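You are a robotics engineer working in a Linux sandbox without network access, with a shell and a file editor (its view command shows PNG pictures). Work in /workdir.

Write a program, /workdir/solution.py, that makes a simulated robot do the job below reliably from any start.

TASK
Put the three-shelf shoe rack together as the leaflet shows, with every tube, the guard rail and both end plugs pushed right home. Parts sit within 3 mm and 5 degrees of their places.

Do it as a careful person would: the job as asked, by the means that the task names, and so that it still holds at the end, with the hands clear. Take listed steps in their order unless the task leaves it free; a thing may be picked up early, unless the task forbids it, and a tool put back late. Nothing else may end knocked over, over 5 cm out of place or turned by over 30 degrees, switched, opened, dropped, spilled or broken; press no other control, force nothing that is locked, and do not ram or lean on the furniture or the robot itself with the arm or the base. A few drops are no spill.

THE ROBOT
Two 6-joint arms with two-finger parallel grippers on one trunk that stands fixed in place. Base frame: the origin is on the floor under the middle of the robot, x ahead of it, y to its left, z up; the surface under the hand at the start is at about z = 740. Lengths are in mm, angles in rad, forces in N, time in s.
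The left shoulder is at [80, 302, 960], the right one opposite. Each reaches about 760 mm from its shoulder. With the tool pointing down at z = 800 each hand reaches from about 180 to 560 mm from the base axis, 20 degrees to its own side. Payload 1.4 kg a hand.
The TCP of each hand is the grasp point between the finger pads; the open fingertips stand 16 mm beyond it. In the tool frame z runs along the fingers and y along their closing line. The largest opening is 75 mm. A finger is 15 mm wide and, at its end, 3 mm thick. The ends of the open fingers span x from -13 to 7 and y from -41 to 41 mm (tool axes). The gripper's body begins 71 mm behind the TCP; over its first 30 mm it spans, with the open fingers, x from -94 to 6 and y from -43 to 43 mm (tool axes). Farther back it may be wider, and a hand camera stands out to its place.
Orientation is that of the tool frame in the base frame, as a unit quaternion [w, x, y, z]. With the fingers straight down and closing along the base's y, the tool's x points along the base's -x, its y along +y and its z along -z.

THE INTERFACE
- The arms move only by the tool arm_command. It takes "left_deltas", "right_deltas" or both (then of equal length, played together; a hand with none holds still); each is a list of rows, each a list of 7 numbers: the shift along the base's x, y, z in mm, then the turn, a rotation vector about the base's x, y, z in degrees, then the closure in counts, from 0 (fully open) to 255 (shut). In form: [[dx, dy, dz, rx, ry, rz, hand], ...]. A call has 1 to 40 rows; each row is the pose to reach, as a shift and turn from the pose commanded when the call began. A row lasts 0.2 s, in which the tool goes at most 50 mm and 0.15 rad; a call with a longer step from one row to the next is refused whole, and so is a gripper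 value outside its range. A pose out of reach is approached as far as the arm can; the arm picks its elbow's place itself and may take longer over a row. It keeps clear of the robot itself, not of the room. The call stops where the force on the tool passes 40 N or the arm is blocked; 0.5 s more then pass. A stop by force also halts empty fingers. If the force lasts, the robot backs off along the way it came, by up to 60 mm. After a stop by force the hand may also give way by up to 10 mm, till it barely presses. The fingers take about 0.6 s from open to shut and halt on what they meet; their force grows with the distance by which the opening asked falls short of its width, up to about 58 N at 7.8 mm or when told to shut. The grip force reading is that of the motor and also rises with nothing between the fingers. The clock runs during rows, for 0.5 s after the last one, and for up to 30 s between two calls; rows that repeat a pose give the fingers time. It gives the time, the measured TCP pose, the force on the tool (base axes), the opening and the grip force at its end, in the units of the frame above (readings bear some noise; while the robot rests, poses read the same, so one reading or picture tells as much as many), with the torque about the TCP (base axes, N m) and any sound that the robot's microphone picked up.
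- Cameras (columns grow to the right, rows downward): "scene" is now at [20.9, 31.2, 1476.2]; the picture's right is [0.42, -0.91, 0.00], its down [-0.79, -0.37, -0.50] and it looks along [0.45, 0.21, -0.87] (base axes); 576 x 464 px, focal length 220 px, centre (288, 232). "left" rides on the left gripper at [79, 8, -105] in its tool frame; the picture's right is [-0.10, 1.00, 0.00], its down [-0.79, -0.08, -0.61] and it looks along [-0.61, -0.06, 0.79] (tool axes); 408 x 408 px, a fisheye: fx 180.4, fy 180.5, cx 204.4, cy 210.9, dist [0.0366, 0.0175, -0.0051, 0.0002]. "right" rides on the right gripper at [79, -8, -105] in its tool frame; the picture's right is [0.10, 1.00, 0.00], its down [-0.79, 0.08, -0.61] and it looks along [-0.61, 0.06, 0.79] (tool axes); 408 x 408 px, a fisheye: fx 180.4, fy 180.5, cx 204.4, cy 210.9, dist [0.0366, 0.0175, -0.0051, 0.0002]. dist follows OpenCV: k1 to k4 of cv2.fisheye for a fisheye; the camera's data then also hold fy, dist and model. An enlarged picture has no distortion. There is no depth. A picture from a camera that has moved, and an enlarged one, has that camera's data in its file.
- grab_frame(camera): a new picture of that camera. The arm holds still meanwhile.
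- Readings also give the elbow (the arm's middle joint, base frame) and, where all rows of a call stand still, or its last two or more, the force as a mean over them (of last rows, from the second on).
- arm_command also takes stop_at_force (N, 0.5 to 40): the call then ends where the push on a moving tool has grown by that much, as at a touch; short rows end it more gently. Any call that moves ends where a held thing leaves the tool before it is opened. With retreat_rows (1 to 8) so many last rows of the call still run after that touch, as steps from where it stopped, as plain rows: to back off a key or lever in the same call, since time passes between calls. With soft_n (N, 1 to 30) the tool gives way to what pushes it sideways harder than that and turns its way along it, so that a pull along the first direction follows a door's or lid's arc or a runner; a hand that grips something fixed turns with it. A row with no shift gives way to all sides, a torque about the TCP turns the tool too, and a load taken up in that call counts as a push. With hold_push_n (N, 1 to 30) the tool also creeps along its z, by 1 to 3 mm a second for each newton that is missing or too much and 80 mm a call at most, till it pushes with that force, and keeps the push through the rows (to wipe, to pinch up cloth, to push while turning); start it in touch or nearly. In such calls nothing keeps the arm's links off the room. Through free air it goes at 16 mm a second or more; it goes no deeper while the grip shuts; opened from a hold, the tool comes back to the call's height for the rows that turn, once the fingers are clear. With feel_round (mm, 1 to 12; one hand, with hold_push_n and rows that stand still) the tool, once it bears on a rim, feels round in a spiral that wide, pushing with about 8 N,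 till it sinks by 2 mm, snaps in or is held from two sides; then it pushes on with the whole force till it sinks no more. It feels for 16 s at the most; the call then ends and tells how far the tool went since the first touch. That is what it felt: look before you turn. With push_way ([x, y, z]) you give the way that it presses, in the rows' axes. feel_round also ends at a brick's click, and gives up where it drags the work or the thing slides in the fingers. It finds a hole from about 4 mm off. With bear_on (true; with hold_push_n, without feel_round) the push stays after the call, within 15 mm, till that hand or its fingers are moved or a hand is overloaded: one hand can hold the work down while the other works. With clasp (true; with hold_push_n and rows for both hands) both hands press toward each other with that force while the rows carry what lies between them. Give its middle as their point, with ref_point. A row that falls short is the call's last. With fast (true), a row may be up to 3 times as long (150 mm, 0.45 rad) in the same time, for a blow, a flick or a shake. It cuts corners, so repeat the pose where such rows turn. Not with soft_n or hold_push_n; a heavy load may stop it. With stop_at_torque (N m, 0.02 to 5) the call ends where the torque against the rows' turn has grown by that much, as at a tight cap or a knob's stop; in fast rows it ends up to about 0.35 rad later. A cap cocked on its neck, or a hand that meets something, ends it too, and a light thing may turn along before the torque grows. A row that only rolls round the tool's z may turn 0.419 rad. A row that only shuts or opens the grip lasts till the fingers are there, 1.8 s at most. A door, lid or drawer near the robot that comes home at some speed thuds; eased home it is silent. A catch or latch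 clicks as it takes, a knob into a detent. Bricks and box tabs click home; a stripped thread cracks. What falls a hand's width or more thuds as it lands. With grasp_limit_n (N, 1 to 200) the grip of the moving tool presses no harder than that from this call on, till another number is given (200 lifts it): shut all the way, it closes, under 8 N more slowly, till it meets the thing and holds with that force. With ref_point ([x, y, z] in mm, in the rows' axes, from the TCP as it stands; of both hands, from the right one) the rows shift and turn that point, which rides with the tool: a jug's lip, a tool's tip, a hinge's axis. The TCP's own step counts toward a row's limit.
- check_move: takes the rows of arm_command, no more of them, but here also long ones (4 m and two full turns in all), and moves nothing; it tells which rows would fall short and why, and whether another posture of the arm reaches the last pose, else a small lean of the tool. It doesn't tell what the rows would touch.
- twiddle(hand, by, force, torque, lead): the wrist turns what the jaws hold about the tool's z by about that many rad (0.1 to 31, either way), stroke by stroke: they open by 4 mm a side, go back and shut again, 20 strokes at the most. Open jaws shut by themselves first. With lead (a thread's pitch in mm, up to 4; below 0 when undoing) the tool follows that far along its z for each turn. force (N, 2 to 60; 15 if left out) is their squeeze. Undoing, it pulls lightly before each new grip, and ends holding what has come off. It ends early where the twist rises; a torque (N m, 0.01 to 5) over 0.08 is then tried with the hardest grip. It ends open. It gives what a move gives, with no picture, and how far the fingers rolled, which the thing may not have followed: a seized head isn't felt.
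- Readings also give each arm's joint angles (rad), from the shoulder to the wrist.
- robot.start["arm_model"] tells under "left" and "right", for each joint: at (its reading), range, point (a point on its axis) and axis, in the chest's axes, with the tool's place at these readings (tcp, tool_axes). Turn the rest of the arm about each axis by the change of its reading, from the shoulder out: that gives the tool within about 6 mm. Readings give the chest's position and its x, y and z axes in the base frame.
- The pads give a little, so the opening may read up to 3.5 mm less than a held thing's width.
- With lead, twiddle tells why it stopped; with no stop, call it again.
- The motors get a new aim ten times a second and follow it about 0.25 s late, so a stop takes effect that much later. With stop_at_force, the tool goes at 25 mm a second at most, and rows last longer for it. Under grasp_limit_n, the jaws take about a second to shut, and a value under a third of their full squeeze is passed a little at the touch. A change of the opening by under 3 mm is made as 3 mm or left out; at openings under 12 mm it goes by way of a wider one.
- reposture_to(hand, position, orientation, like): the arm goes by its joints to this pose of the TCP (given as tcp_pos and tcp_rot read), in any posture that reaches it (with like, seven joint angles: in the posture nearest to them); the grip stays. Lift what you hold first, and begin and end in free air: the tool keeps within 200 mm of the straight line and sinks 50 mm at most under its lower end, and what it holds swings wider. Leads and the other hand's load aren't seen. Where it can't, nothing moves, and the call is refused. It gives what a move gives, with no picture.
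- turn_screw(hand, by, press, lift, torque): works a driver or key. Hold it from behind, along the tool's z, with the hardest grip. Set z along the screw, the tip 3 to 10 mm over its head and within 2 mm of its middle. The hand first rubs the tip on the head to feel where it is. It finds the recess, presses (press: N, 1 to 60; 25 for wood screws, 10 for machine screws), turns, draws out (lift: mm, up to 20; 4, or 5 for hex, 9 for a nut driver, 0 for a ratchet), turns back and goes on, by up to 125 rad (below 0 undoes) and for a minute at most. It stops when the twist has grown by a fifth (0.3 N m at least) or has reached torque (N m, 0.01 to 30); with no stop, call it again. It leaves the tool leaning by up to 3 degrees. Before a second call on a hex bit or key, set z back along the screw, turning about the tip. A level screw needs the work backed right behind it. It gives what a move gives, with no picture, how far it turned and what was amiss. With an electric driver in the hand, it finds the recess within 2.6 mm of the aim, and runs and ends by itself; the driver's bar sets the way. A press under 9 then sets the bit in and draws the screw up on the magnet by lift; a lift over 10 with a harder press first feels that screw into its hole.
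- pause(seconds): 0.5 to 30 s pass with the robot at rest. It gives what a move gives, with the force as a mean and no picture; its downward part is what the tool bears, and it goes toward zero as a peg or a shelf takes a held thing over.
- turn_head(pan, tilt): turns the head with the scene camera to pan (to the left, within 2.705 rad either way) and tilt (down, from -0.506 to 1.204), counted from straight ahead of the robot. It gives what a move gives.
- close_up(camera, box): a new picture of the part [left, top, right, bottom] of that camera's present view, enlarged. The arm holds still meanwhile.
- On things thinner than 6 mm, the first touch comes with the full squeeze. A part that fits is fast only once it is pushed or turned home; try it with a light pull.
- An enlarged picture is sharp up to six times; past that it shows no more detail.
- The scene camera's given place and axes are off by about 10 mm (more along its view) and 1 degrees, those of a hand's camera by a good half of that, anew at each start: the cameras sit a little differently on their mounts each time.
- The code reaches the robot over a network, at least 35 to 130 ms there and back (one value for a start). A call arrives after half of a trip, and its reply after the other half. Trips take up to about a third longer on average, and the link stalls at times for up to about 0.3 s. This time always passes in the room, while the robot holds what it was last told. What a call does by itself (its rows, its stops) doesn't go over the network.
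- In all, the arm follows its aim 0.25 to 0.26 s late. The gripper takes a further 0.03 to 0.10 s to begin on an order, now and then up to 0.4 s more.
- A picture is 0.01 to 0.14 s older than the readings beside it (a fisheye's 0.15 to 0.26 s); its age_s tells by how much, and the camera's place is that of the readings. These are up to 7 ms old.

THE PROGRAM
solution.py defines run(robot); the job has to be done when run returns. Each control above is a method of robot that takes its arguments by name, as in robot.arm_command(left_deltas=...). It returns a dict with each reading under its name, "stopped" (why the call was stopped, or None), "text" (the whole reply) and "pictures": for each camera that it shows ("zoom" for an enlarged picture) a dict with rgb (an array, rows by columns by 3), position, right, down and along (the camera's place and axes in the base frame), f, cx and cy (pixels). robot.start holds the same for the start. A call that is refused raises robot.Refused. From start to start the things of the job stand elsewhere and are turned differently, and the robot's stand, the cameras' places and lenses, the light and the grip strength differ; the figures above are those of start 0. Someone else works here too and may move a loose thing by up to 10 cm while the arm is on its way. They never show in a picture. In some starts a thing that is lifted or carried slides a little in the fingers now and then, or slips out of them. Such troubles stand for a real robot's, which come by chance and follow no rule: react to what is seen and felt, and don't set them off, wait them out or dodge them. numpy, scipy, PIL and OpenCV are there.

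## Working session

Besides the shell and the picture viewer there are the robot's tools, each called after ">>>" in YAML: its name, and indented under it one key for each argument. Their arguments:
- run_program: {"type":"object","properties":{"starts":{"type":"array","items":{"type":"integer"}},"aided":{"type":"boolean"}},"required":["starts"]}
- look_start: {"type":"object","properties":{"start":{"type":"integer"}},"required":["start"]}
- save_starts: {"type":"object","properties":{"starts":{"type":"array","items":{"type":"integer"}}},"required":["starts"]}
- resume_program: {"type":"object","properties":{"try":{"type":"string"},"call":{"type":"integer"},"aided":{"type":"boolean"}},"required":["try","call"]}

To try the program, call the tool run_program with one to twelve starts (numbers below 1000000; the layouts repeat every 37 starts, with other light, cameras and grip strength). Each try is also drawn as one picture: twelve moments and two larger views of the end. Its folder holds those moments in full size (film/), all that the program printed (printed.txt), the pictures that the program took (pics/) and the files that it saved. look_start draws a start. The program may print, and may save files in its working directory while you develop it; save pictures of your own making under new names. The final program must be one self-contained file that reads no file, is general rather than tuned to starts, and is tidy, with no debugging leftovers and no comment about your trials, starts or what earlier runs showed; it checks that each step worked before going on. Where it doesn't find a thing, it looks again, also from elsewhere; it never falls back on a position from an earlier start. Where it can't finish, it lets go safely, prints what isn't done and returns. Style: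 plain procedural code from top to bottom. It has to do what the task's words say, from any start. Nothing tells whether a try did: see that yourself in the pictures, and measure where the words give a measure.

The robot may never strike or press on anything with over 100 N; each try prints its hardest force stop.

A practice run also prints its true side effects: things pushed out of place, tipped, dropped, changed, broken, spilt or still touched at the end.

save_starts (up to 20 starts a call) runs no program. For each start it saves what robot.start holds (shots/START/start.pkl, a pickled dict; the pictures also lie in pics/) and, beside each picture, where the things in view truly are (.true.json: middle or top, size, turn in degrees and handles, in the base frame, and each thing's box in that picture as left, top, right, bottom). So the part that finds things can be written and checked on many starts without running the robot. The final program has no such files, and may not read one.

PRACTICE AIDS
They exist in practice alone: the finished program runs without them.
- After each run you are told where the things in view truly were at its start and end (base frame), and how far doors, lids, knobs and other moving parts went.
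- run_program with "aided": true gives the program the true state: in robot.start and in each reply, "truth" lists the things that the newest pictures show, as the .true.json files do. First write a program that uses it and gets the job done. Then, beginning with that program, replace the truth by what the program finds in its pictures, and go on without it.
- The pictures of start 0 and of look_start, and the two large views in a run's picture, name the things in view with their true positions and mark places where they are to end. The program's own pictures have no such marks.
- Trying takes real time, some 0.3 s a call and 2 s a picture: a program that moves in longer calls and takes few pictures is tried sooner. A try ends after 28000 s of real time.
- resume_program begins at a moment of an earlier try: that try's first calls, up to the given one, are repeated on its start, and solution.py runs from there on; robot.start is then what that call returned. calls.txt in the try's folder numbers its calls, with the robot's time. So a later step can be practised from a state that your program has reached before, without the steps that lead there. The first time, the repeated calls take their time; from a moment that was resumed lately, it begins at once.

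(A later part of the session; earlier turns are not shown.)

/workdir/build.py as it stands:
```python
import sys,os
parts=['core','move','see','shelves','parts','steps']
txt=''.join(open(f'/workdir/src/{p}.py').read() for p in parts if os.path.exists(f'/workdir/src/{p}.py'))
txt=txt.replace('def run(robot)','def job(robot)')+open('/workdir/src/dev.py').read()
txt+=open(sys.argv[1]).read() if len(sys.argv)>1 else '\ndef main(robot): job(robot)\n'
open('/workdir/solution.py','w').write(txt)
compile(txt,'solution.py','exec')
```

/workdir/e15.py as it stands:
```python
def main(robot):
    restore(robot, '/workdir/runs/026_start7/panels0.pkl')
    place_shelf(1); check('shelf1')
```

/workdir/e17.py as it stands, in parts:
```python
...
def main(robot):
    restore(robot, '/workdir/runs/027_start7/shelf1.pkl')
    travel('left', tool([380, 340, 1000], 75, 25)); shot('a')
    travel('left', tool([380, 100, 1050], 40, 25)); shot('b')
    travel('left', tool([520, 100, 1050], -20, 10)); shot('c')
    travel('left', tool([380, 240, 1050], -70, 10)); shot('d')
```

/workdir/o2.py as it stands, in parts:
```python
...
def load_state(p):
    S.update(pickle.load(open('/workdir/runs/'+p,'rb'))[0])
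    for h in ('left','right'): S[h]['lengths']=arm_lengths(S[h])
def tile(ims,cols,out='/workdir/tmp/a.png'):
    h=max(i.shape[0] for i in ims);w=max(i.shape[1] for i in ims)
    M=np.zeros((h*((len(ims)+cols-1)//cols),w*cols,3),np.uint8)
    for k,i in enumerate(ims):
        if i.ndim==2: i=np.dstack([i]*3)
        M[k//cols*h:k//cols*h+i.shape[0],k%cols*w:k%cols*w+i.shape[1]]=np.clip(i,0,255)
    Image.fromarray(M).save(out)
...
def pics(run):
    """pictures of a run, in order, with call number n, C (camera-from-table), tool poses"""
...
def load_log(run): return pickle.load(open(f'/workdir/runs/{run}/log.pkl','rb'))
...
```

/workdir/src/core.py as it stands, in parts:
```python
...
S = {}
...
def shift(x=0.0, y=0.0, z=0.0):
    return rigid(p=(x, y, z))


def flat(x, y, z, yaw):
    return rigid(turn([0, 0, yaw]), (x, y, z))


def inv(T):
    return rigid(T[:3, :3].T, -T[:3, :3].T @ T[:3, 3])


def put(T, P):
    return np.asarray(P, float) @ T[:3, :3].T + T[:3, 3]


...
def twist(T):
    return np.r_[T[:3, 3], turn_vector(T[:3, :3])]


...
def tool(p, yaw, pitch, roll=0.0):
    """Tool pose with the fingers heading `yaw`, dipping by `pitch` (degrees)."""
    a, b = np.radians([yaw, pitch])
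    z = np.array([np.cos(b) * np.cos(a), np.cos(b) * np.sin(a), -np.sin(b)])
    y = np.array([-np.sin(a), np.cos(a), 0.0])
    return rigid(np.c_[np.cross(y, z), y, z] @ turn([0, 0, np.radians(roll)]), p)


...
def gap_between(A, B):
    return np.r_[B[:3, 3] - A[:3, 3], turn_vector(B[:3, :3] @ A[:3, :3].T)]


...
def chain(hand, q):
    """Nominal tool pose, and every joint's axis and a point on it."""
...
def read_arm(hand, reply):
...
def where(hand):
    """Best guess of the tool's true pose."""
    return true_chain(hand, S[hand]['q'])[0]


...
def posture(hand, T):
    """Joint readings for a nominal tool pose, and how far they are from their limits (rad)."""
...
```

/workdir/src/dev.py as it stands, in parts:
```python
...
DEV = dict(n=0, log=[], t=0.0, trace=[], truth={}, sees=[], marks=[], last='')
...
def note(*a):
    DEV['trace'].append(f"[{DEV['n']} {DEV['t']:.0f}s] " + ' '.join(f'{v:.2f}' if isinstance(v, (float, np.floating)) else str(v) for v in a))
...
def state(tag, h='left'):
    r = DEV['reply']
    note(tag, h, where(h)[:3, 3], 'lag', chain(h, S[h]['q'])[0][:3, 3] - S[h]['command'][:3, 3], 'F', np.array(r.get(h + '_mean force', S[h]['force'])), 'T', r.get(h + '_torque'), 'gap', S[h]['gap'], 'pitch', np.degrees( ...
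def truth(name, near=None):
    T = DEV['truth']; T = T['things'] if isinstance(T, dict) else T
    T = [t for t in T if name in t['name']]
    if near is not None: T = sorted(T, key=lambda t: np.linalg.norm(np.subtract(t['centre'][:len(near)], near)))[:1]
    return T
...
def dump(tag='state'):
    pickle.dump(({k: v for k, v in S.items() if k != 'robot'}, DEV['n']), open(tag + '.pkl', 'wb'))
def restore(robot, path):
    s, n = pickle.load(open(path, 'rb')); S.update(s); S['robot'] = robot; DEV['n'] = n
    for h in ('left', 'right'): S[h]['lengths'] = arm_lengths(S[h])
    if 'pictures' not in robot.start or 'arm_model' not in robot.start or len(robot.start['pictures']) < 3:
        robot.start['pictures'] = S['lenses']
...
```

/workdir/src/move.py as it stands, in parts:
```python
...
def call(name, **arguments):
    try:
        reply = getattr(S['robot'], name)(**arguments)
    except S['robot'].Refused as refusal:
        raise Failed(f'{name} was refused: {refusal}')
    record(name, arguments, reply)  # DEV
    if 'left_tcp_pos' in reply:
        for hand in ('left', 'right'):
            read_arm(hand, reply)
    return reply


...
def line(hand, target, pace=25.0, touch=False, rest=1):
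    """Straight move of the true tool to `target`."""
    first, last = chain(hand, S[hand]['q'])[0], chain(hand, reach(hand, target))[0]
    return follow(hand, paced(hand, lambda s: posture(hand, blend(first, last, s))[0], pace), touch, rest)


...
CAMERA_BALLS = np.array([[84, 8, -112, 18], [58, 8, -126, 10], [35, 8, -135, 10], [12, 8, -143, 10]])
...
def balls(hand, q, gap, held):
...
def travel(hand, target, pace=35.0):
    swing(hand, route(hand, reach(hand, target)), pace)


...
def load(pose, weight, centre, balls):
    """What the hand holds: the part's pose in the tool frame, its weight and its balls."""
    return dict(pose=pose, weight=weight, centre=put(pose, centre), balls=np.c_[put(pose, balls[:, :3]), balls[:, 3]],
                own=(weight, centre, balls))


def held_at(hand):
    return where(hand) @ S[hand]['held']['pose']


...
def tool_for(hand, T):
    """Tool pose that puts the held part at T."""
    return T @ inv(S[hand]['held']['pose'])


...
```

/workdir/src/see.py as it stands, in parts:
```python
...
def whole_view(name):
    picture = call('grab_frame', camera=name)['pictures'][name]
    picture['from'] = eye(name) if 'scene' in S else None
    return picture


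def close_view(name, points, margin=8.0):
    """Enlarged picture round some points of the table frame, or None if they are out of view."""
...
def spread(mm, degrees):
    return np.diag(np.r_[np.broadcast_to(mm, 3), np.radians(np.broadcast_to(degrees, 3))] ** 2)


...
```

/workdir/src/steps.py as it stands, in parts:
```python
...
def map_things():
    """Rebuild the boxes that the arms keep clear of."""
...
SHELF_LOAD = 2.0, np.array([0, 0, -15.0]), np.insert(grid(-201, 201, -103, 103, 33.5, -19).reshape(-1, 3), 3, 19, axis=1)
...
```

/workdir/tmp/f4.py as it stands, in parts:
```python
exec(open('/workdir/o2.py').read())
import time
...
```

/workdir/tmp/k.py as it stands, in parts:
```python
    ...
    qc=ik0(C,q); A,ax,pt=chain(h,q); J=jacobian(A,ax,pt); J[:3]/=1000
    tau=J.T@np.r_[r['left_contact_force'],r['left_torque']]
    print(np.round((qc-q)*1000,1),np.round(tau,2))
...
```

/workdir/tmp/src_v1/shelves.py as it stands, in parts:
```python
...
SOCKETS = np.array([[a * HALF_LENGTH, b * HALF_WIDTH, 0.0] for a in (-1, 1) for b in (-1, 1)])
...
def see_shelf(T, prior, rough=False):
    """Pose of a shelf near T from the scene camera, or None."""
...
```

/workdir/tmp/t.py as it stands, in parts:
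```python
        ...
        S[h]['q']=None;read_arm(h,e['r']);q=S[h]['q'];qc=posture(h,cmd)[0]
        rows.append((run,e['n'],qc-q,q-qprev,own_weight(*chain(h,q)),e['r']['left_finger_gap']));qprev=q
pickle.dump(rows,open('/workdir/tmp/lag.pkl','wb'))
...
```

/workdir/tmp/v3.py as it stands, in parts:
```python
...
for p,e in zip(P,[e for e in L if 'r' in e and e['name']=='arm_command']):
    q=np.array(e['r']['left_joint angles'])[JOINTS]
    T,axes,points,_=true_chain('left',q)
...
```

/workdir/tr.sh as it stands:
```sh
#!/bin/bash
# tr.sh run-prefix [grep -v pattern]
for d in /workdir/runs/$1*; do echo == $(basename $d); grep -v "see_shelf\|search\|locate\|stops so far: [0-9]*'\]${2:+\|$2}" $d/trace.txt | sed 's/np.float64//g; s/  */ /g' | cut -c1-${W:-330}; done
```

```bash
cd /workdir; ./tr.sh 03[123] "there\|plan tube\|post\|TRUE\|deeper\|standing\|held shelf\|carry\|off \[\|panel down 6\|shelf misses" | cut -c1-260
```

```text
== 031_start16
[10 8s] level [-0.09 -0.03 -0.22 -0.16 0.32 -0.13 0.55 0.1 -0.12 -0.2 0.03 -0.05]
[17 8s] tubes [1.29 1.28 1.27 1.23 1.23 1.22 1.22 1.21 0.97 0.86]
[17 8s] panels [2.49 2.45 2.18 1.89 0.39 0.35]
[17 8s] bar 2.03 [210.73 331.61 828. 0. 0. 1.57]
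[60 80s] true frame [-8.73 -3.95 0. 0. 0. -0.01] [[-0.22 -0.21]
 [ 0.09 0.17]
 [ 0.13 0.04]]
[60 80s] CHECK ready 60
[61 80s] base [546.91 342.27 778. 0. -0. -1.64] [546.91 291.12 778. 0. 0. -1.57] grip [-211.4 0. -7. -1.87 1.87 0.59] 1.00
[69 96s] missed by left [2.93 1.11 3.14] [-0.16 -0.38 -0.04]
[73 101s] missed by left [-2.41 -0.53 -3.77] [-0.15 0.72 0.09]
[76 107s] shelf [546.23 291.33 759. ] -90.14
[76 107s] CHECK base at call 76
[87 125s] tube sight 0.89 [-0.93 0.22 0. ]|left sides 1.6 s11|left end 2.0 s3|scene sides 1.7 s1|scene end 2.0 s1 turn [ 0.59 1.5 -0. ] moved [-5.68 3.25 -0.37] sd [0.9 0.3 1. ]
[93 136s] insert [ 1.78 -1.86 2.66] [ 0.15 0.57 -11.79]
[112 164s] tube sight 0.91 [-0.59 -0.6 0. ]|left sides 2.5 s1|left end 2.8 s0|scene sides 1.7 s0|scene end 2.2 s0 turn [ 0.51 1.86 -0.01] moved [-5.61 2.8 0.09] sd [0.8 0.2 1.3]
[115 171s] insert [ 0.41 0.32 -0.98] [ 0.57 0.85 -13.71]
[130 193s] tube sight 0.88 [-1.26 0.58 0. ]|left sides 1.6 s0|left end 2.2 s0|scene sides 1.7 s3|scene end 1.9 s0 turn [0.38 1.75 0.01] moved [-5.05 -1.14 -0.09] sd [0.8 0.3 0.8]
[136 203s] insert [0.45 1.29 0.06] [ -0.17 -0.01 -12.4 ]
[154 230s] tube sight 0.89 [-0.02 0.61 0. ]|left sides 2.2 s2|left end 2.6 s1|scene sides 1.4 s11|scene end 2.6 s0 turn [ 0.64 1.83 -0.02] moved [-0.23 -6.61 -0.23] sd [0.8 0.7 1.1]
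[158 238s] insert [ 0.27 -0.36 -0.63] [ 0.28 0.36 -13.82]
[164 248s] shelf [548.76 291.46 759. ] -90.16
[164 248s] CHECK tubes0 at call 164
[167 248s] plan panel 2 65.00 -6.00 [-114.73 0.07 -11.64] 0.84
[174 260s] Traceback (most recent call last):
 File "solution.py", line 1806, in run
 try: main(robot)
 ~~~~^^^^^^^
 File "solution.py", line 1841, in main
 place_panels(0); check('panels0')
 ~~~~~~~~~~~~^^^
 File "solution.py", line 1664, in place_panels
 if place_panel(level, end):
 ~~~~~~~~~~~^^^^^^^^^^^^
 File "solution.py", line 1649, in place_panel
 travel('left', tool_for('left', shift(z=PANEL_HOVER) @ panel_between(near, far)))
 ~~~~~~^^^^^^^^^^^^^^^^^^^^^^^^^^^^^^^^^^^^^^^^^^^^^^^^^^^^^^^^^^^^^^^^^^^^^^^^^^^
 File "solution.py", line 458, in travel
 swing(hand, route(hand, reach(hand, target)), pace)
 ~~~~~^^^^^^^^^^^^^^^^^^^^^^^^^^^
 File "solution.py", line 452, in route
 raise Failed(f'the {hand} arm finds no free way')
<run_path>.Failed: the left arm finds no free way

== 031_start7
[10 9s] level [-0.14 0.06 -0.28 -0.08 0.41 -0.05 0.5 0.05 -0.16 -0.16 -0.07 -0.08]
[17 9s] tubes [1.31 1.3 1.3 1.3 1.29 1.29 1.29 1.26 0.97 0.9 ]
[17 9s] panels [2.36 2.32 2.27 2.11 0.35 0.33]
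[17 9s] bar 1.92 [324.46 330.37 828. -0. 0. 1.57]
[18 20s] missed by right [ 1.55 -3.06 2.7 ] [-0.43 0.01 0.05]
[44 59s] missed by left [0.36 1.09 5.49] [-0.22 -0.3 0.1 ]
[47 64s] missed by left [-0.74 -0.43 -4.6 ] [-0.16 0.34 -0.26]
[61 84s] true frame [ 2.37 -8.42 0. 0. 0. -0. ] [[-0.12 -0.1 ]
 [ 0.05 -0.13]
 [ 0.07 0.23]]
[61 84s] CHECK ready 61
[62 84s] base [648.64 329.54 778. 0. -0. -1.57] [626.74 293.01 778. 0. 0. -1.57] grip [211.4 0. -7. -1.87 1.87 0.59] 0.82
[76 112s] missed by left [-2.65 1.18 -5.27] [ 0.11 0.34 -0.09]
[77 112s] tight route 2.67 [(16.339839341021175), (139.88486012712247)]
[79 121s] shelf [626.39 292.4 759. ] -90.03
[79 121s] CHECK base at call 79
[81 127s] missed by left [-1.36 -0.41 3.8 ] [-0.4 -0.08 0.75]
[88 141s] missed by left [-1.16 -2.78 3.54] [ 0. -0.78 -0.16]
[91 141s] tube sight 0.89 [ 1.1 -1.31 0. ]|left sides 1.9 s2|left end 2.0 s4|scene sides 1.6 s23 NO|scene end 0.7 s- NO turn [-0.04 0.83 -0. ] moved [-2.48 0.12 -4.05] sd [2.8 0.6 2.3]
[97 152s] insert [-0.7 -0.34 -0.84] [ 3.44 -1.87 -7.42]
[115 180s] tube sight 0.91 [-0.75 -0.01 0. ]|left sides 2.1 s1|left end 2.7 s1|scene sides 1.6 s0|scene end 2.0 s0 turn [0.38 1.59 0. ] moved [-4.49 2.72 -0.47] sd [0.9 0.2 1.3]
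[118 187s] insert [ 0.37 -0.22 -0.03] [ 0.38 0.2 -13.12]
[136 216s] tube sight 0.89 [ 2.2 -0.05 0. ]|left sides 1.1 s11|left end 1.9 s4|scene sides 1.7 s16|scene end 1.9 s0 turn [0.22 2.25 0.03] moved [-6.7 -2.38 1.91] sd [1. 0.3 0.8]
[142 227s] insert [-0.02 -0.69 -0.14] [ 0.66 -2.56 -11.57]
[159 254s] tube sight 0.88 [ 0.81 -0.32 0. ]|left sides 1.8 s6|left end 2.6 s4|scene sides 1.5 s11 turn [ 0.11 0.48 -0.04] moved [ 0.1 -3.66 -1.85] sd [1.1 0.7 1.7]
[163 262s] insert [0.68 0.16 1.17] [ -0.29 1.45 -10.77]
[169 273s] shelf [625.2 294.92 759. ] -90.77
[169 273s] CHECK tubes0 at call 169
[172 273s] plan panel 3 60.00 -11.00 [-115.45 0.26 -10.62] 0.70
[177 273s] tubes [1.31 1.3 1.3 1.29 1.26 0.9 ]
[177 273s] panels [2.34 2.32 2.28 1.86 0.32 0.3 ]
[180 273s] plan panel 3 60.00 -11.00 [-115.45 0.26 -10.62] 0.70
[185 273s] tubes [1.31 1.3 1.3 1.3 1.25 0.91]
[185 273s] panels [2.39 2.33 2.28 1.86 0.31 0.3 ]
[188 273s] plan panel 3 60.00 -11.00 [-115.45 0.26 -10.62] 0.70
[193 273s] tubes [1.31 1.31 1.3 1.29 1.26 0.91]
[193 273s] panels [2.39 2.33 2.27 1.86 0.31 0.3 ]
[196 273s] plan panel 3 55.00 -11.00 [-115.65 0.3 -32.75] 0.50
[201 273s] tubes [1.31 1.31 1.3 1.29 1.26 0.91]
[201 273s] panels [2.33 2.33 2.28 1.86 0.32 0.31]
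[204 273s] plan panel 3 55.00 -11.00 [-115.65 0.3 -32.75] 0.50
[209 273s] tubes [1.31 1.31 1.3 1.29 1.26 0.89]
[209 273s] panels [2.39 2.34 2.28 1.86 0.31 0.3 ]
[212 273s] plan panel 3 55.00 -11.00 [-115.65 0.3 -32.75] 0.50
[217 273s] tubes [1.31 1.3 1.3 1.29 1.26 0.91]
[217 273s] panels [2.39 2.34 2.28 1.86 0.31 0.3 ]
[218 273s] shelf [625.45 294.31 759. ] -90.74
[218 273s] CHECK panels0 at call 218
[220 273s] shelf grip [-211.4 -20. -7. -1.82 1.82 0.66] 50.00 0.13
[229 308s] missed by left [4.04 4.34 5.1 ] [ 1.1 -1.14 0.05]
[230 310s] ! arm_command stopped in row 6 (left hand): the held thing left the tool; the commanded pose is now the measured one ['stopped in row 6 (left hand): the held thing left the tool; the commanded pose is now the measured one']
[230 310s] missed by left [10.88 9.18 6.28] [ 2.68 -3.1 0.15]
[232 314s] missed by left [7.02 5.1 6.86] [ 2.08 -2.58 0.12]
[233 314s] shelf [625.46 294.31 759. ] -90.74
[233 314s] CHECK shelf1 at call 233
[233 314s] Traceback (most recent call last):
 File "solution.py", line 1806, in run
 try: main(robot)
 ~~~~^^^^^^^
 File "solution.py", line 1843, in main
 place_tubes(1); check('tubes1')
 ~~~~~~~~~~~^^^
 File "solution.py", line 1528, in place_tubes
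 for k in [k for end in ends_from_right(level) for k in end_sockets(level, end)[::-1]]:
 ~~~~~~~~~~~~~~~^^^^^^^
 File "solution.py", line 1216, in ends_from_right
 return sorted((-1, 1), key=lambda end: end * S['rack'][level][1, 0])
 File "solution.py", line 1216, in <lambda>
 return sorted((-1, 1), key=lambda end: end * S['rack'][level][1, 0])
 ~~~~~~~~~^^^^^^^
IndexError: list index out of range

== 031_start8
[10 8s] level [-0.13 -0.1 -0.07 -0.04 0.25 -0.19 0.46 0.03 -0.04 -0.05 -0.05 -0.06]
[17 8s] tubes [1.25 1.24 1.22 1.21 1.19 1.18 1.12 1.12 0.99 0.81]
[17 8s] panels [2.34 2.34 2.24 2.01 0.33 0.16]
[17 8s] bar 2.16 [168.2 348.17 828. 0. -0. 1.56]
[60 82s] true frame [-7.24 -1.04 0. 0. 0. -0. ] [[-0.32 -0.2 ]
 [ 0.15 -0. ]
 [ 0.18 0.2 ]]
[60 82s] CHECK ready 60
[62 82s] shelf [494.09 357.14 759. ] -87.77
[62 82s] CHECK base at call 62
[73 101s] tube sight 0.90 [ 0.28 -2.45 0. ]|left sides 1.7 s1|left end 2.3 s1|scene sides 1.6 s3|scene end 1.3 s0 turn [0.28 1.39 0.02] moved [-3.91 1.48 -0.89] sd [0.8 0.3 1. ]
[77 109s] insert [-0.47 0.33 -0.06] [ -0.03 0.13 -14.5 ]
[94 134s] tube sight 0.91 [ 0.29 -1.11 0. ]|left sides 1.6 s1|left end 1.4 s1|scene sides 1.3 s0|scene end 2.0 s0 turn [ 0.41 1.07 -0.02] moved [-3.78 0.63 -1.3 ] sd [0.6 0.2 1.1]
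[97 141s] insert [ 0.08 0.57 -0.24] [ 1.35 -0.59 -13.59]
[103 150s] ! arm_command None ["left hand out of reach, approached as far as the arm can: row 6 (row 6: the arm would meet the robot's body; short by 8.0 mm and 0.017 rad)"]
[103 150s] missed by left [13.99 -9.36 9.74] [ 0.38 1.67 -1.14]
[103 150s] Traceback (most recent call last):
 File "solution.py", line 1806, in run
 try: main(robot)
 ~~~~^^^^^^^
 File "solution.py", line 1840, in main
 place_tubes(0); check('tubes0')
 ~~~~~~~~~~~^^^
 File "solution.py", line 1530, in place_tubes
 if place_tube(level, k):
 ~~~~~~~~~~^^^^^^^^^^
 File "solution.py", line 1507, in place_tube
 ~~~~^^^^^^^^^^^^^^^^^^^^^^^^^^^^^^^^^^^^^^^^^^^^^^^^^^^^^^^^^^^^^^^^^^^^^^^^^^^^^^^^^^^^^^^^^^^^
 File "solution.py", line 1306, in grip
 travel(hand, shift(z=rise) @ G)
 ~~~~~~^^^^^^^^^^^^^^^^^^^^^^^^^
 File "solution.py", line 458, in travel
 swing(hand, route(hand, reach(hand, target)), pace)
 ~~~~~^^^^^^^^^^^^^^^^^^^^^^^^^^^^^^^^^^^^^^^^^^^^^^
 File "solution.py", line 337, in swing
 raise Failed(f'the {hand} arm was stopped on its way')
<run_path>.Failed: the left arm was stopped on its way
```

```bash
cd /workdir; ./tr.sh 031_start7 | grep "standing" | head -2; ./tr.sh 031_start8 | grep "plan tube"; cat > tmp/v4.py <<'E'
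exec(open('/workdir/o2.py').read())
load_state('031_start7/end.pkl')
for e in load_log('031_start7'):
    if 220<e['n']<233 and 'r' in e: r=e['r']; print(e['n'],e['name'],r['t'],r['left_tcp_pos'],r['left_finger_gap'],r['left_grip_force'],r['left_contact_force'],r['left_torque'],e.get('rows'),e.get('miss'))
P=pics('031_start7'); ims=[]
for p in P:
    if p['n'] in (173,224,225,231): 
        print(p['n'],p['eye']); ims.append(p['rgb'])
tile(ims,2)
load_state('031_start8/end.pkl')
e=load_log('031_start8')[-1]; print(e['r']['left_tcp_pos'], np.degrees(e['r']['left_joint angles'])); T=where('left'); print(T, put(T,CAMERA_BALLS[:,:3]))
E
python3 tmp/v4.py
```

```text
[173 273s] standing scene mouth 0.78 s0|scene mouth -1.00 s- NO|scene sides 2.1 s0 turn [ 0.17 -0. -0.1 ] moved [-0.23 -0.99 -0.04] sd [0.4 1.4 0.5]
[181 273s] standing scene mouth 0.77 s0|scene mouth -1.00 s- NO|scene sides 2.1 s0 turn [ 0.06 -0. -0.14] moved [-0.29 -0.55 -0.02] sd [0.4 1.4 0.5]
[62 82s] plan tube 0 3 (32, 50) 0.96
[81 115s] plan tube 0 2 (32, 60) 0.89
[101 147s] plan tube 0 1 (32, 45) 0.92
221 arm_command 294.1 [92.4, 585.1, 1074.9] 27.5 0.0 [1.3, 1.2, 1.1] [-0.02, 0.03, 0.01] {'left_deltas': [0.0, 0.0, 0.0, 0.0, 0.0, 0.0, 160]} None
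222 arm_command 297.8 [330.2, 744.7, 828.5] 27.5 0.1 [-1.3, -0.6, 0.0] [0.02, 0.01, -0.01] {'left_deltas': [239.56172913987143, 159.64159489908832, -249.73513693945472, 5.004211430953079, -3.5564720665743623, 10.297260073114366, 160]} [-0.77  0.77  1.53 -0.    0.    0.  ]
224 arm_command 299.7 [333.6, 743.5, 827.8] 27.5 0.0 [0.0, -0.1, -0.3] [0.01, -0.01, -0.03] {'left_deltas': [2.568956705285359, -1.980847479041131, -1.4093084144774366, -0.027852910515323744, -0.016070154359225593, 0.010520737380641233, 160]} [ 0.73  0.49  0.73  0.   -0.   -0.  ]
225 arm_command 302.0 [330.7, 741.6, 783.6] 27.5 0.0 [-0.1, 0.7, 0.5] [-0.03, 0.04, -0.01] {'left_deltas': [-2.4964588841493764, -1.223893542615997, -42.967839586169816, -0.43993369824929657, 0.29842624516941535, -0.588344385331725, 160]} [-2.29 -1.92 -3.15 -0.    0.   -0.  ]
226 arm_command 303.4 [329.4, 742.0, 784.1] 27.5 0.1 [-1.0, -1.3, 0.7] [0.01, 0.01, 0.01] {'left_deltas': [-2.185354388562132, 1.7598422511598528, 0.4448805631925552, -0.21140416500437653, 0.08631563726751833, -0.054085346573961, 160]} [-1.33 -2.3  -2.21 -0.01  0.01  0.  ]
227 arm_command 304.9 [330.6, 745.3, 787.3] 27.5 0.1 [-1.1, 0.8, -0.8] [-0.01, 0.0, 0.0] {'left_deltas': [2.4031314546314775, 5.837884896219748, 10.164644240550842, 1.644218651387378, -1.0497627955561908, 0.7808683156456778, 160]} [ 0.15  0.8   0.73  0.   -0.    0.  ]
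228 arm_command 306.3 [330.4, 746.7, 788.1] 12.0 51.2 [1.9, 0.7, -0.2] [0.04, 0.13, -0.01] {'left_deltas': [0.0, 0.0, 0.0, 0.0, 0.0, 0.0, 255]} None
229 arm_command 307.8 [334.2, 751.0, 796.1] 12.0 51.3 [0.7, 1.2, -1.6] [0.0, 0.3, 0.05] {'left_deltas': [13.040509448189937, 12.56143576977297, 21.22499094407783, 3.205934729026447, -4.157941074956358, 0.08207953867406877, 255]} [ 4.04  4.34  5.1   0.02 -0.02  0.  ]
230 arm_command 309.5 [341.5, 754.7, 854.5] 0.0 39.3 [-3.0, -0.2, -2.1] [0.08, 0.0, -0.04] {'left_deltas': [-2.960321680852985, -7.262049996045221, 52.137343393609854, -1.0635103762438278, 1.0801330160835534, -0.1723619343563367, 255]} [10.88  9.18  6.28  0.05 -0.05  0.  ]
232 arm_command 313.8 [99.1, 590.3, 1081.9] 0.0 39.2 [-0.1, 1.5, 0.2] [-0.05, 0.0, 0.01] {'left_deltas': [-242.79973726686006, -165.32811487328775, 228.03422076888057, -5.574274178300662, 4.833166041746052, -10.494186662663376, 255]} [ 7.02  5.1   6.86  0.04 -0.05  0.  ]
173 scene
231 scene
[279.9, 242.9, 951.6] [ 16.39 -42.11   0.   145.59  33.4   91.9   -2.41]
[[ -0.7    0.27   0.66 270.41]
 [  0.19   0.96  -0.18 240.66]
 [ -0.69  -0.    -0.73 949.84]
 [  0.     0.     0.     1.  ]] [[ 139.61  285.14  973.86]
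 [ 148.64  282.7  1001.88]
 [ 158.85  279.91 1024.19]
 [ 169.73  276.95 1045.77]]
```

View /workdir/tmp/a.png

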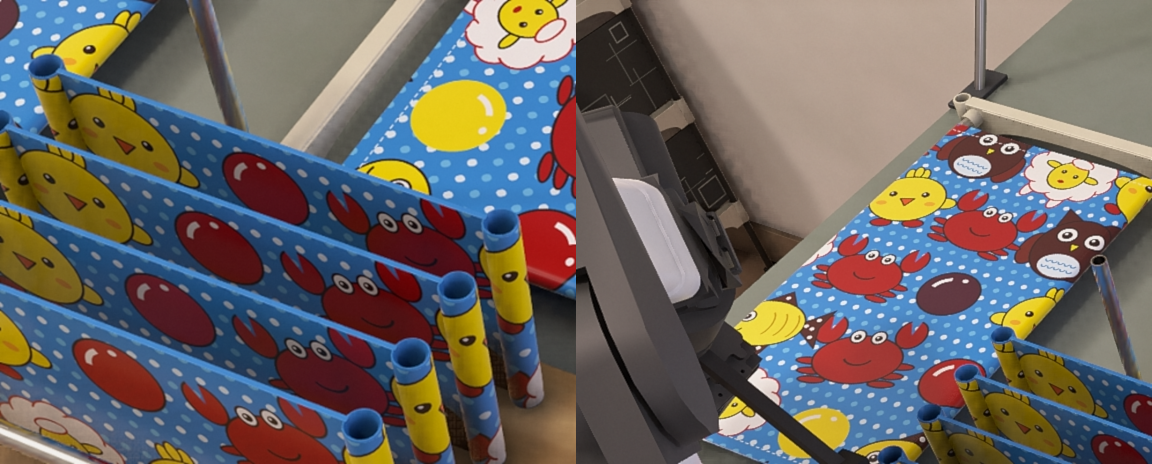

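```bash
cd /workdir; cat > tmp/v4.py <<'E'
exec(open('/workdir/o2.py').read())
for run,st,a,b in (('027_start7','026_start7/panels0.pkl',232,244),('031_start7','031_start7/panels0.pkl',222,231)):
  load_state(st); print(run, twist(S['loose'][0]))
  for e in load_log(run):
    if a<e['n']<b and 'r' in e:
        r=e['r']; read_arm('left',r); print(e['n'],r['t'],r['left_tcp_pos'],put(inv(S['loose'][0]),where('left')[:3,3]),r['left_finger_gap'],r['left_grip_force'],r['left_torque'], np.degrees(np.arcsin(where('left')[2,1])))
E
python3 tmp/v4.py; ls runs/031_start7/film | head -20; grep -n "arm_command" runs/031_start7/calls.txt | sed -n '/^22[5-9]/p'
```

```text
027_start7 [554.79 739.62 778.     0.    -0.    -0.  ]
234 368.2 [331.8, 740.9, 825.7] [-212.16  -21.2    31.9 ] 26.2 0.1 [-0.01, -0.05, -0.02] 0.20009695201630728
235 369.7 [332.6, 742.6, 827.1] [-211.29  -19.61   33.05] 26.2 0.1 [-0.01, 0.0, -0.03] 0.12534449722678595
236 371.9 [332.0, 744.3, 787.3] [-209.89  -19.42   -6.48] 26.2 0.0 [-0.01, 0.03, 0.05] 0.05548944398086217
237 373.4 [331.1, 744.6, 788.3] [-210.87  -19.19   -5.64] 26.2 0.1 [0.0, 0.0, 0.02] 0.23881603355426823
238 374.9 [331.2, 744.9, 788.1] [-210.74  -18.93   -5.83] 26.2 0.1 [0.0, 0.03, 0.02] 0.14367854559710722
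239 376.3 [330.7, 744.8, 788.0] [-211.19  -19.04   -5.97] 12.0 50.5 [0.0, 0.09, -0.03] 0.23771542860391617
240 377.8 [331.9, 746.6, 792.6] [-209.97  -17.31   -1.39] 12.0 51.2 [-0.02, 0.29, 0.01] -0.45881842466906936
241 380.0 [333.6, 745.4, 848.9] [-210.21  -16.42   54.75] 12.0 50.2 [-0.03, 0.28, 0.01] -0.4038050502037736
243 389.8 [463.0, 457.7, 1158.3] [ -85.02 -294.46  370.09] 12.0 50.4 [0.35, 0.1, 0.04] 0.9726217883851886
031_start7 [554.77 739.91 778.     0.    -0.    -0.  ]
224 299.7 [333.6, 743.5, 827.8] [-211.36  -19.15   33.81] 27.5 0.0 [0.01, -0.01, -0.03] -0.07209368514078635
225 302.0 [330.7, 741.6, 783.6] [-211.52  -23.47  -10.  ] 27.5 0.0 [-0.03, 0.04, -0.01] 0.08833531903457159
226 303.4 [329.4, 742.0, 784.1] [-212.99  -22.91   -9.53] 27.5 0.1 [0.01, 0.01, 0.01] 0.4082057083050962
227 304.9 [330.6, 745.3, 787.3] [-211.48  -19.56   -6.69] 27.5 0.1 [-0.01, 0.0, 0.0] -0.17542519798733308
228 306.3 [330.4, 746.7, 788.1] [-211.74  -18.14   -5.94] 12.0 51.2 [0.04, 0.13, -0.01] -0.2965690738063299
229 307.8 [334.2, 751.0, 796.1] [-207.9   -13.55    1.68] 12.0 51.3 [0.0, 0.3, 0.05] -1.3938847812488742
230 309.5 [341.5, 754.7, 854.5] [-203.53   -6.86   59.24] 0.0 39.3 [0.08, 0.0, -0.04] -3.341816717963367
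00_0s.png
01_15s.png
02_31s.png
03_59s.png
04_84s.png
05_107s.png
06_137s.png
07_164s.png
08_206s.png
09_256s.png
10_287s.png
11_314s.png
225:225 302.0 s arm_command
226:226 303.4 s arm_command
227:227 304.9 s arm_command
228:228 306.3 s arm_command
229:229 307.8 s arm_command
```

```bash
cd /workdir; cat > e19.py <<'E'
def main(robot):
    restore(robot, '/workdir/runs/031_start7/end.pkl'); DEV['n'] = 228
    for h in ('left', 'right'): read_arm(h, robot.start)
    S['left']['command'] = chain('left', S['left']['q'])[0]; S['left']['closure'] = 255
    T = flat(554.77, 739.91, 778, 0); S['loose'] = S['loose'][-1:]; map_things()
    S['left']['held'] = load(inv(where('left')) @ T, *SHELF_LOAD)
    for z in (3, 15, 30, 45, 60, 80):
        line('left', tool_for('left', shift(z=z) @ T), 6); state(z)
        X = see_shelf(held_at('left'), spread(12, 3), True)
        if X is not None: note('   shelf', twist(inv(held_at('left')) @ X) * [1, 1, 1, 57.3, 57.3, 57.3], put(X, SOCKETS)[:, 2] - 778)
        whole_view('left')
E
python3 build.py e19.py
```

```text
(no output)
```

>>> resume_program:
  try: "031_start7"
  call: 228

```text
start 7: the program ran to its end; ended at 323 s after 18 calls; force stops 0; side effects: none; picture: runs/032_start7/film.png
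truly, at the start (base frame, mm): printed rack shelf middle [645.0, 340.0, 759.0], turned -90.0 degrees; printed rack shelf middle [550.0, 750.0, 759.0], turned 0.0 degrees; printed rack shelf middle [550.0, -70.0, 759.0], turned 0.0 degrees; upright rack tube middle [409.0, 294.0, 833.0], turned -90.0 degrees; upright rack tube middle [409.0, 243.0, 833.0], turned -90.0 degrees; upright rack tube middle [409.0, 191.0, 833.0], turned -90.0 degrees; upright rack tube middle [409.0, 138.0, 833.0], turned -90.0 degrees; upright rack tube middle [465.0, 294.0, 833.0], turned -90.0 degrees; upright rack tube middle [465.0, 242.0, 833.0], turned -90.0 degrees; upright rack tube middle [465.0, 191.0, 833.0], turned -90.0 degrees; upright rack tube middle [465.0, 138.0, 833.0], turned -90.0 degrees; stiff rack panel middle [359.0, 465.0, 812.0], turned -90.0 degrees; stiff rack panel middle [396.0, 465.0, 812.0], turned -90.0 degrees; stiff rack panel middle [433.0, 465.0, 812.0], turned -90.0 degrees; stiff rack panel middle [470.0, 465.0, 812.0], turned -90.0 degrees; rack end plug middle [359.0, 260.0, 766.0], turned -90.0 degrees
truly, at the end (base frame, mm): printed rack shelf middle [622.0, 304.0, 759.0], turned -91.0 degrees; printed rack shelf middle [548.0, 754.0, 759.0], turned 0.0 degrees; printed rack shelf middle [550.0, -70.0, 759.0], turned 0.0 degrees; upright rack tube middle [734.0, 92.0, 842.0], turned -117.0 degrees; upright rack tube middle [739.0, 515.0, 842.0], turned -74.0 degrees; upright rack tube middle [409.0, 191.0, 833.0], turned -90.0 degrees; upright rack tube middle [409.0, 138.0, 833.0], turned -90.0 degrees; upright rack tube middle [506.0, 94.0, 842.0], turned -99.0 degrees; upright rack tube middle [510.0, 517.0, 842.0], turned -1.0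 degrees; upright rack tube middle [465.0, 191.0, 833.0], turned -90.0 degrees; upright rack tube middle [465.0, 138.0, 833.0], turned -90.0 degrees; stiff rack panel middle [359.0, 465.0, 812.0], turned -90.0 degrees; stiff rack panel middle [396.0, 465.0, 812.0], turned -90.0 degrees; stiff rack panel middle [433.0, 465.0, 812.0], turned -90.0 degrees; stiff rack panel middle [470.0, 465.0, 812.0], turned -90.0 degrees; bent guard rail middle [321.0, 340.0, 792.0], turned -90.0 degrees
```

```bash
cd /workdir; ./tr.sh 032
```

```text
== 032_start7
[229 307s] missed by left [4.51 3.42 6.63] [ 1.13 -1.44 0.32]
[229 307s] 3 left [344.91 727.82 781.32] lag [-13.44 -13.84 -22.65] F [-0.1 -0.3 -2.6] T [-0.03, 0.3, 0.02] gap 12.00 pitch 48.52
[230 307s] shelf [ 0.31 2.49 -2.69 -0.04 -0.03 -0.16] [ 4.6 9.04 14.82 19.27]
[232 310s] missed by left [0.99 3.97 3.23] [ 0.86 -0.56 0.29]
[232 310s] 15 left [344.31 726.56 790. ] lag [-12.88 -14.16 -22.68] F [ 0.7 1.3 -1.7] T [0.01, 0.25, 0.02] gap 12.00 pitch 48.85
[233 310s] shelf [-2.33 4.87 -2.78 -0.01 0.06 0.18] [13.95 17.24 17.95 21.24]
[235 313s] ! arm_command stopped in row 6 (left hand): the held thing left the tool; the commanded pose is now the measured one ['stopped in row 6 (left hand): the held thing left the tool; the commanded pose is now the measured one']
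[235 313s] 30 left [343.48 725.82 803.1 ] lag [0. 0. 0.] F [ 0.3 0.4 -1.4] T [-0.01, 0.16, -0.02] gap 0.00 pitch 49.06
[236 313s] shelf [ -4.32 2.69 -34.34 -0.65 0.41 -0.01] [-1.61 -1.72 -0.79 -0.9 ]
[238 316s] missed by left [12.49 11.86 16.08] [ 3.14 -4.05 0.17]
[238 316s] 45 left [353. 736.69 831.96] lag [-12.79 -12.33 -23.98] F [ 0.6 0.9 -0.8] T [0.0, 0.02, -0.04] gap 0.00 pitch 46.40
[241 319s] 60 left [340.5 725.64 832.27] lag [-14.03 -12.12 -22.76] F [ 1.3 0.9 -1.2] T [0.01, -0.04, -0.02] gap 0.00 pitch 49.59
[244 322s] 80 left [338.89 724.01 851.31] lag [-13.73 -11.65 -22.73] F [ 0.5 0.2 -1.1] T [0.02, -0.04, 0.03] gap 0.00 pitch 49.74
```

```bash
cd /workdir; cat > e20.py <<'E'
def probe(hand, T):
    q, m = posture(hand, T)
    if m < 0.02: return None
    s = gap_between(S[hand]['command'], T)
    r = call('check_move', **{hand + '_deltas': [[*map(float, s[:3]), *map(float, np.degrees(s[3:])), 0]]})
    return q, r['text']
def main(robot):
    restore(robot, '/workdir/runs/027_start7/shelf1.pkl')
    travel('left', tool([380, 300, 1080], 0, 50))
    rng = np.random.default_rng(0); out = []
    while len(out) < 260:
        h = rng.uniform(-75, 60); a = np.radians(h); r = rng.uniform(130, 290)
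        T = tool([60 + r * np.cos(a), 300 + r * np.sin(a), rng.uniform(770, 1050)], h + rng.choice([0, rng.uniform(-90, 90)]), rng.uniform(20, 90))
        p = probe('left', T)
        if p: out.append((T, *p))
    pickle.dump(out, open('probe.pkl', 'wb'))
E
python3 build.py e20.py
```

```text
(no output)
```

>>> resume_program:
  try: "027_start7"
  call: 260

```text
start 7: the program ran to its end; ended at 455 s after 261 calls; force stops 0; side effects: none; picture: runs/033_start7/film.png
truly, at the start (base frame, mm): printed rack shelf middle [645.0, 340.0, 759.0], turned -90.0 degrees; printed rack shelf middle [550.0, 750.0, 759.0], turned 0.0 degrees; printed rack shelf middle [550.0, -70.0, 759.0], turned 0.0 degrees; upright rack tube middle [409.0, 294.0, 833.0], turned -90.0 degrees; upright rack tube middle [409.0, 243.0, 833.0], turned -90.0 degrees; upright rack tube middle [409.0, 191.0, 833.0], turned -90.0 degrees; upright rack tube middle [409.0, 138.0, 833.0], turned -90.0 degrees; upright rack tube middle [465.0, 294.0, 833.0], turned -90.0 degrees; upright rack tube middle [465.0, 242.0, 833.0], turned -90.0 degrees; upright rack tube middle [465.0, 191.0, 833.0], turned -90.0 degrees; upright rack tube middle [465.0, 138.0, 833.0], turned -90.0 degrees; stiff rack panel middle [359.0, 465.0, 812.0], turned -90.0 degrees; stiff rack panel middle [396.0, 465.0, 812.0], turned -90.0 degrees; stiff rack panel middle [433.0, 465.0, 812.0], turned -90.0 degrees; stiff rack panel middle [470.0, 465.0, 812.0], turned -90.0 degrees; rack end plug middle [359.0, 260.0, 766.0], turned -90.0 degrees
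truly, at the end (base frame, mm): printed rack shelf middle [628.0, 303.0, 759.0], turned -90.0 degrees; printed rack shelf middle [628.0, 303.0, 926.0], turned -90.0 degrees; printed rack shelf middle [550.0, -70.0, 759.0], turned 0.0 degrees; upright rack tube middle [513.0, 514.0, 842.0], turned 14.0 degrees; upright rack tube middle [465.0, 294.0, 833.0], turned -90.0 degrees; upright rack tube middle [465.0, 242.0, 833.0], turned -90.0 degrees; upright rack tube middle [465.0, 191.0, 833.0], turned -90.0 degrees; upright rack tube middle [465.0, 138.0, 833.0], turned -90.0 degrees; stiff rack panel middle [629.0, 91.0, 839.0], turned -180.0 degrees; stiff rack panel middle [627.0, 515.0, 839.0], turned -180.0 degrees; stiff rack panel middle [433.0, 465.0, 812.0], turned -90.0 degrees; stiff rack panel middle [470.0, 465.0, 812.0], turned -90.0 degrees; bent guard rail middle [321.0, 340.0, 792.0], turned -90.0 degrees; rack parts board middle [395.0, 340.0, 759.0], turned -90.0 degrees; small red t-shirt middle [521.0, -315.0, 776.0], its own corners (two of the hem, then the upper outer ends) [[525.0, -394.0, 745.0], [517.0, -322.0, 745.0], [619.0, -266.0, 745.0], [444.0, -370.0, 745.0]], the middle of its top edge [544.0, -231.0, 749.0], 20% lying open; washing basket middle [530.0, -318.0, 785.0], turned 0.0 degrees
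```

```bash
cd /workdir; ./tr.sh 033 | head; cat > tmp/v5.py <<'E'
exec(open('/workdir/o2.py').read())
load_state('027_start7/shelf1.pkl')
out=pickle.load(open('/workdir/runs/033_start7/probe.pkl','rb'))
import collections,re
print(collections.Counter(re.sub(r'[-\d.]+','#',t)[:200] for T,q,t in out).most_common(6))
rows=[]
for T,q,t in out:
    c=put(T,CAMERA_BALLS[0,:3]); bad='body' in t or 'itself' in t
    m=re.search(r'short by ([\d.]+)',t)
    rows.append((np.hypot(c[0]-60,c[1]-300),c[0],c[1],c[2],np.degrees(q[1]),bad,float(m.group(1)) if m else 0))
rows.sort()
for r in rows:
    if r[5] and (r[6]<25 or r[0]>80) or (not r[5] and r[0]<95): print(np.round(r))
E
python3 tmp/v5.py | head -90
```

```text
== 033_start7

[('every row is in reach', 178), ("left hand would fall short: row # (row #: the arm would meet the robot's body; short by # mm and # rad; no clear posture reaches the last pose from here; it does with the tool turned by [#, #, #] rad ", 56), ("left hand would fall short: row # (row #: the arm would meet the robot's body; short by # mm and # rad; no clear posture reaches the last pose from here)", 25), ("left hand would fall short: row # (row #: the arm would meet the robot's body; short by # mm and # rad; another posture of the arm reaches the last pose)", 1)]
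[   8.   67.  304. 1059.  -60.    0.    0.]
[  26.   82.  312. 1074.  -34.    0.    0.]
[  30.   81.  322. 1032.  -57.    0.    0.]
[  34.   73.  268. 1109.  -32.    0.    0.]
[  35.   93.  288. 1029.  -56.    0.    0.]
[  36.   86.  276. 1021.  -48.    1.   24.]
[  36.   84.  327. 1051.  -47.    0.    0.]
[  37.   97.  296. 1055.  -39.    0.    0.]
[  39.   89.  274. 1032.  -64.    0.    0.]
[  39.   75.  336. 1079.  -29.    0.    0.]
[  41.   86.  332. 1057.  -59.    0.    0.]
[  46.   79.  258. 1040.  -47.    0.    0.]
[  49.  105.  283. 1013.  -69.    1.    7.]
[  53.  110.  319. 1022.  -38.    0.    0.]
[  54.  113.  310. 1033.  -61.    0.    0.]
[  58.  112.  326. 1136.  -22.    0.    0.]
[  58.  118.  300. 1055.  -38.    0.    0.]
[  61.  121.  302. 1072.  -36.    0.    0.]
[  66.  126.  299. 1095.  -23.    0.    0.]
[  67.   99.  354. 1089.  -32.    0.    0.]
[ 68.  93. 241. 984. -37.   1.  24.]
[  68.  120.  333. 1053.  -50.    0.    0.]
[ 70.  97. 359. 995. -20.   0.   0.]
[ 72. 131. 292. 984. -59.   1.  15.]
[ 72. 123. 265. 988. -34.   1.  11.]
[ 75. 134. 312. 907. -23.   0.   0.]
[  78.  112.  358. 1119.  -20.    0.    0.]
[ 78.  40. 225. 998. -49.   0.   0.]
[ 78. 135. 323. 884.   3.   0.   0.]
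[  79.   94.  228. 1076.  -18.    0.    0.]
[ 80. 110. 362. 937. -39.   1.  59.]
[ 80. 136. 275. 960.  -8.   1.  16.]
[ 80.  45. 379. 851. -34.   1. 189.]
[ 81. 140. 310. 986. -37.   0.   0.]
[  81.  138.  321. 1021.  -25.    0.    0.]
[  81.  126.  347. 1126.  -16.    0.    0.]
[ 83. 124. 247. 994. -52.   0.   0.]
[ 83. 141. 315. 901. -49.   0.   0.]
[  83.  140.  325. 1022.  -18.    0.    0.]
[  84.  140.  274. 1019.  -60.    0.    0.]
[ 85. 140. 272. 982. -14.   0.   0.]
[ 88. 127. 358. 994. -16.   0.   0.]
[ 89. 111. 227. 962. -19.   1.  36.]
[ 90. 144. 267. 868. -19.   1. 106.]
[  91.  129.  359. 1019.  -18.    0.    0.]
[ 92. 122. 232. 877. -37.   0.   0.]
[  94.  131.  361. 1035.  -34.    0.    0.]
[  94.  126.  234. 1143.  -15.    0.    0.]
[ 95.  74. 206. 885.   7.   1. 149.]
[ 96.  38. 206. 923. -35.   1. 130.]
[116. 147. 224. 838.  -7.   1.  40.]
[116. 171. 334. 852. -28.   1.  17.]
[118. 156. 368. 858. -30.   1.  13.]
[123. 174. 345. 846.  -0.   1.  18.]
[125. 142. 206. 816.   5.   1.  73.]
[127. 178. 253. 787.  13.   1.  50.]
[127. 183. 270. 801.   8.   1.  11.]
[129. 102. 178. 831.   7.   1. 118.]
[130. -17. 196. 793.   3.   1. 258.]
[141. 174. 217. 801.   6.   1.  76.]
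[142. 184. 230. 819.  -6.   1.  49.]
[144. 115. 433. 821. -10.   1.  57.]
[145. 152. 188. 780.  15.   1.  95.]
[145. 171. 393. 825.  -3.   1.  43.]
[146. 180. 383. 796.  11.   1.  43.]
[146. 136. 176. 838. -19.   1.  42.]
[157.  10. 152. 875. -10.   1.  75.]
[163.  75. 462. 940. -31.   1.   7.]
[164. 140. 442. 842.  15.   1.  39.]
[165. 211. 366. 911. -10.   1.  52.]
[168. 219. 246. 816.  -3.   1. 101.]
[170.  51. 470. 861. -14.   1.  38.]
[195.  50. 105. 876.  18.   1. 103.]
[225. 185. 113. 943.  15.   1.  70.]
[241. 242. 142. 903.   3.   1.  72.]
```

```bash
cd /workdir; cat > tmp/v5.py <<'E'
exec(open('/workdir/o2.py').read())
load_state('027_start7/shelf1.pkl'); S['left']['x']*=0
out=pickle.load(open('/workdir/runs/033_start7/probe.pkl','rb'))
import re
B=[balls('left',q,75,None) for T,q,t in out]; C=np.array([b[0] for b in B]); R=B[0][1]; bad=np.array(['body' in t for T,q,t in out])
sh=np.array([float(re.search(r'short by ([\d.]+)',t).group(1)) if b else 0 for (T,q,t),b in zip(out,bad)])
def dist(lo,hi):
    o=np.abs(C-np.add(lo,hi)/2)-np.subtract(hi,lo)/2
    return (np.linalg.norm(np.maximum(o,0),axis=2)+np.minimum(o.max(2),0)-R)[:,3:].min(1)
def model(p): return np.minimum(dist((0,300-p[1],850),(p[0],300+p[1],p[2])),dist((-200,-500,p[4]),(p[3],500,p[5])))
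def loss(p):
    d=model(p); return np.log1p(np.exp(np.where(bad,d,-d)/4).clip(0,50)).sum()
from scipy.optimize import differential_evolution
r=differential_evolution(loss,[(80,150),(30,90),(950,1040),(60,220),(600,900),(820,930)],seed=0,maxiter=60,popsize=12)
print(r.x,r.fun); d=model(r.x)
for i in range(len(out)):
    if (bad[i] and d[i]>0) or (not bad[i] and d[i]<-2): print(bad[i],round(d[i]),sh[i],np.round(out[i][0][:3,3]),np.round(C[i,13]),np.round(np.degrees(out[i][1])))
E
python3 tmp/v5.py | head -60
```

```text
[ 114.31   43.89 1004.6   166.87  605.73  830.64] 24.094586881081696
True 11 36.0 [160. 124. 881.] [111. 227. 962.] [ 60. -19. 143.  38.  90.  -0.]
False -3 0.0 [189. 363. 889.] [ 97. 359. 995.] [-23. -20. 142.  55.  89. -15.]
True 4 16.0 [215. 232. 852.] [136. 275. 960.] [ 24.  -8. 142.  43.  90.  -0.]
False -5 0.0 [216. 142. 993.] [124. 247. 994.] [ 45. -52. 144.  35.  90.   0.]
True 31 130.0 [157. 149. 875.] [ 38. 206. 923.] [ 70. -35. 155.  37. 114.  43.]
False -2 0.0 [210. 468. 797.] [146. 382. 887.] [-48.   4. 146.  17.  92.   9.]
True 1 59.0 [211. 453. 901.] [110. 362. 937.] [-45. -39. 154.  27.  90.  -0.]
```

```bash
cd /workdir; cat > e21.py <<'E'
def keep(tag, p):
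    cv2.imwrite(tag + '.png', p['rgb'][..., ::-1])
def main(robot):
    restore(robot, '/workdir/runs/027_start7/shelf1.pkl')
    P = put(S['true'], [359, 180, 770]); L = put(S['true'], [321, 128, 790])
    keep('a', close_view('scene', [P], 22)); keep('b', close_view('scene', [L], 50))
    travel('left', tool(P + [0, 10, 45], -80, 35))
    keep('c', close_view('left', [P], 20)); keep('d', close_view('left', [L], 55))
    note(truth('plug'), truth('rail'))
E
python3 build.py e21.py
```

```text
(no output)
```

>>> resume_program:
  try: "027_start7"
  call: 260
  aided: true

```text
start 7: the program ran to its end; ended at 425 s after 5 calls; force stops 0; side effects: none; picture: runs/034_start7/film.png
truly, at the start (base frame, mm): printed rack shelf middle [645.0, 340.0, 759.0], turned -90.0 degrees; printed rack shelf middle [550.0, 750.0, 759.0], turned 0.0 degrees; printed rack shelf middle [550.0, -70.0, 759.0], turned 0.0 degrees; upright rack tube middle [409.0, 294.0, 833.0], turned -90.0 degrees; upright rack tube middle [409.0, 243.0, 833.0], turned -90.0 degrees; upright rack tube middle [409.0, 191.0, 833.0], turned -90.0 degrees; upright rack tube middle [409.0, 138.0, 833.0], turned -90.0 degrees; upright rack tube middle [465.0, 294.0, 833.0], turned -90.0 degrees; upright rack tube middle [465.0, 242.0, 833.0], turned -90.0 degrees; upright rack tube middle [465.0, 191.0, 833.0], turned -90.0 degrees; upright rack tube middle [465.0, 138.0, 833.0], turned -90.0 degrees; stiff rack panel middle [359.0, 465.0, 812.0], turned -90.0 degrees; stiff rack panel middle [396.0, 465.0, 812.0], turned -90.0 degrees; stiff rack panel middle [433.0, 465.0, 812.0], turned -90.0 degrees; stiff rack panel middle [470.0, 465.0, 812.0], turned -90.0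 degrees; rack end plug middle [359.0, 260.0, 766.0], turned -90.0 degrees
truly, at the end (base frame, mm): printed rack shelf middle [628.0, 303.0, 759.0], turned -90.0 degrees; printed rack shelf middle [628.0, 303.0, 926.0], turned -90.0 degrees; printed rack shelf middle [550.0, -70.0, 759.0], turned 0.0 degrees; upright rack tube middle [513.0, 514.0, 842.0], turned 14.0 degrees; upright rack tube middle [465.0, 294.0, 833.0], turned -90.0 degrees; upright rack tube middle [465.0, 242.0, 833.0], turned -90.0 degrees; upright rack tube middle [465.0, 191.0, 833.0], turned -90.0 degrees; upright rack tube middle [465.0, 138.0, 833.0], turned -90.0 degrees; stiff rack panel middle [629.0, 91.0, 839.0], turned -180.0 degrees; stiff rack panel middle [627.0, 515.0, 839.0], turned -180.0 degrees; stiff rack panel middle [433.0, 465.0, 812.0], turned -90.0 degrees; stiff rack panel middle [470.0, 465.0, 812.0], turned -90.0 degrees; rack end plug middle [359.0, 180.0, 766.0], turned -90.0 degrees; bent guard rail middle [321.0, 340.0, 792.0], turned -90.0 degrees; rack parts board middle [395.0, 340.0, 759.0], turned -90.0 degrees; small red t-shirt middle [521.0, -315.0, 776.0], its own corners (two of the hem, then the upper outer ends) [[525.0, -394.0, 745.0], [517.0, -322.0, 745.0], [619.0, -266.0, 745.0], [444.0, -370.0, 745.0]], the middle of its top edge [544.0, -231.0, 749.0], 20% lying open
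```

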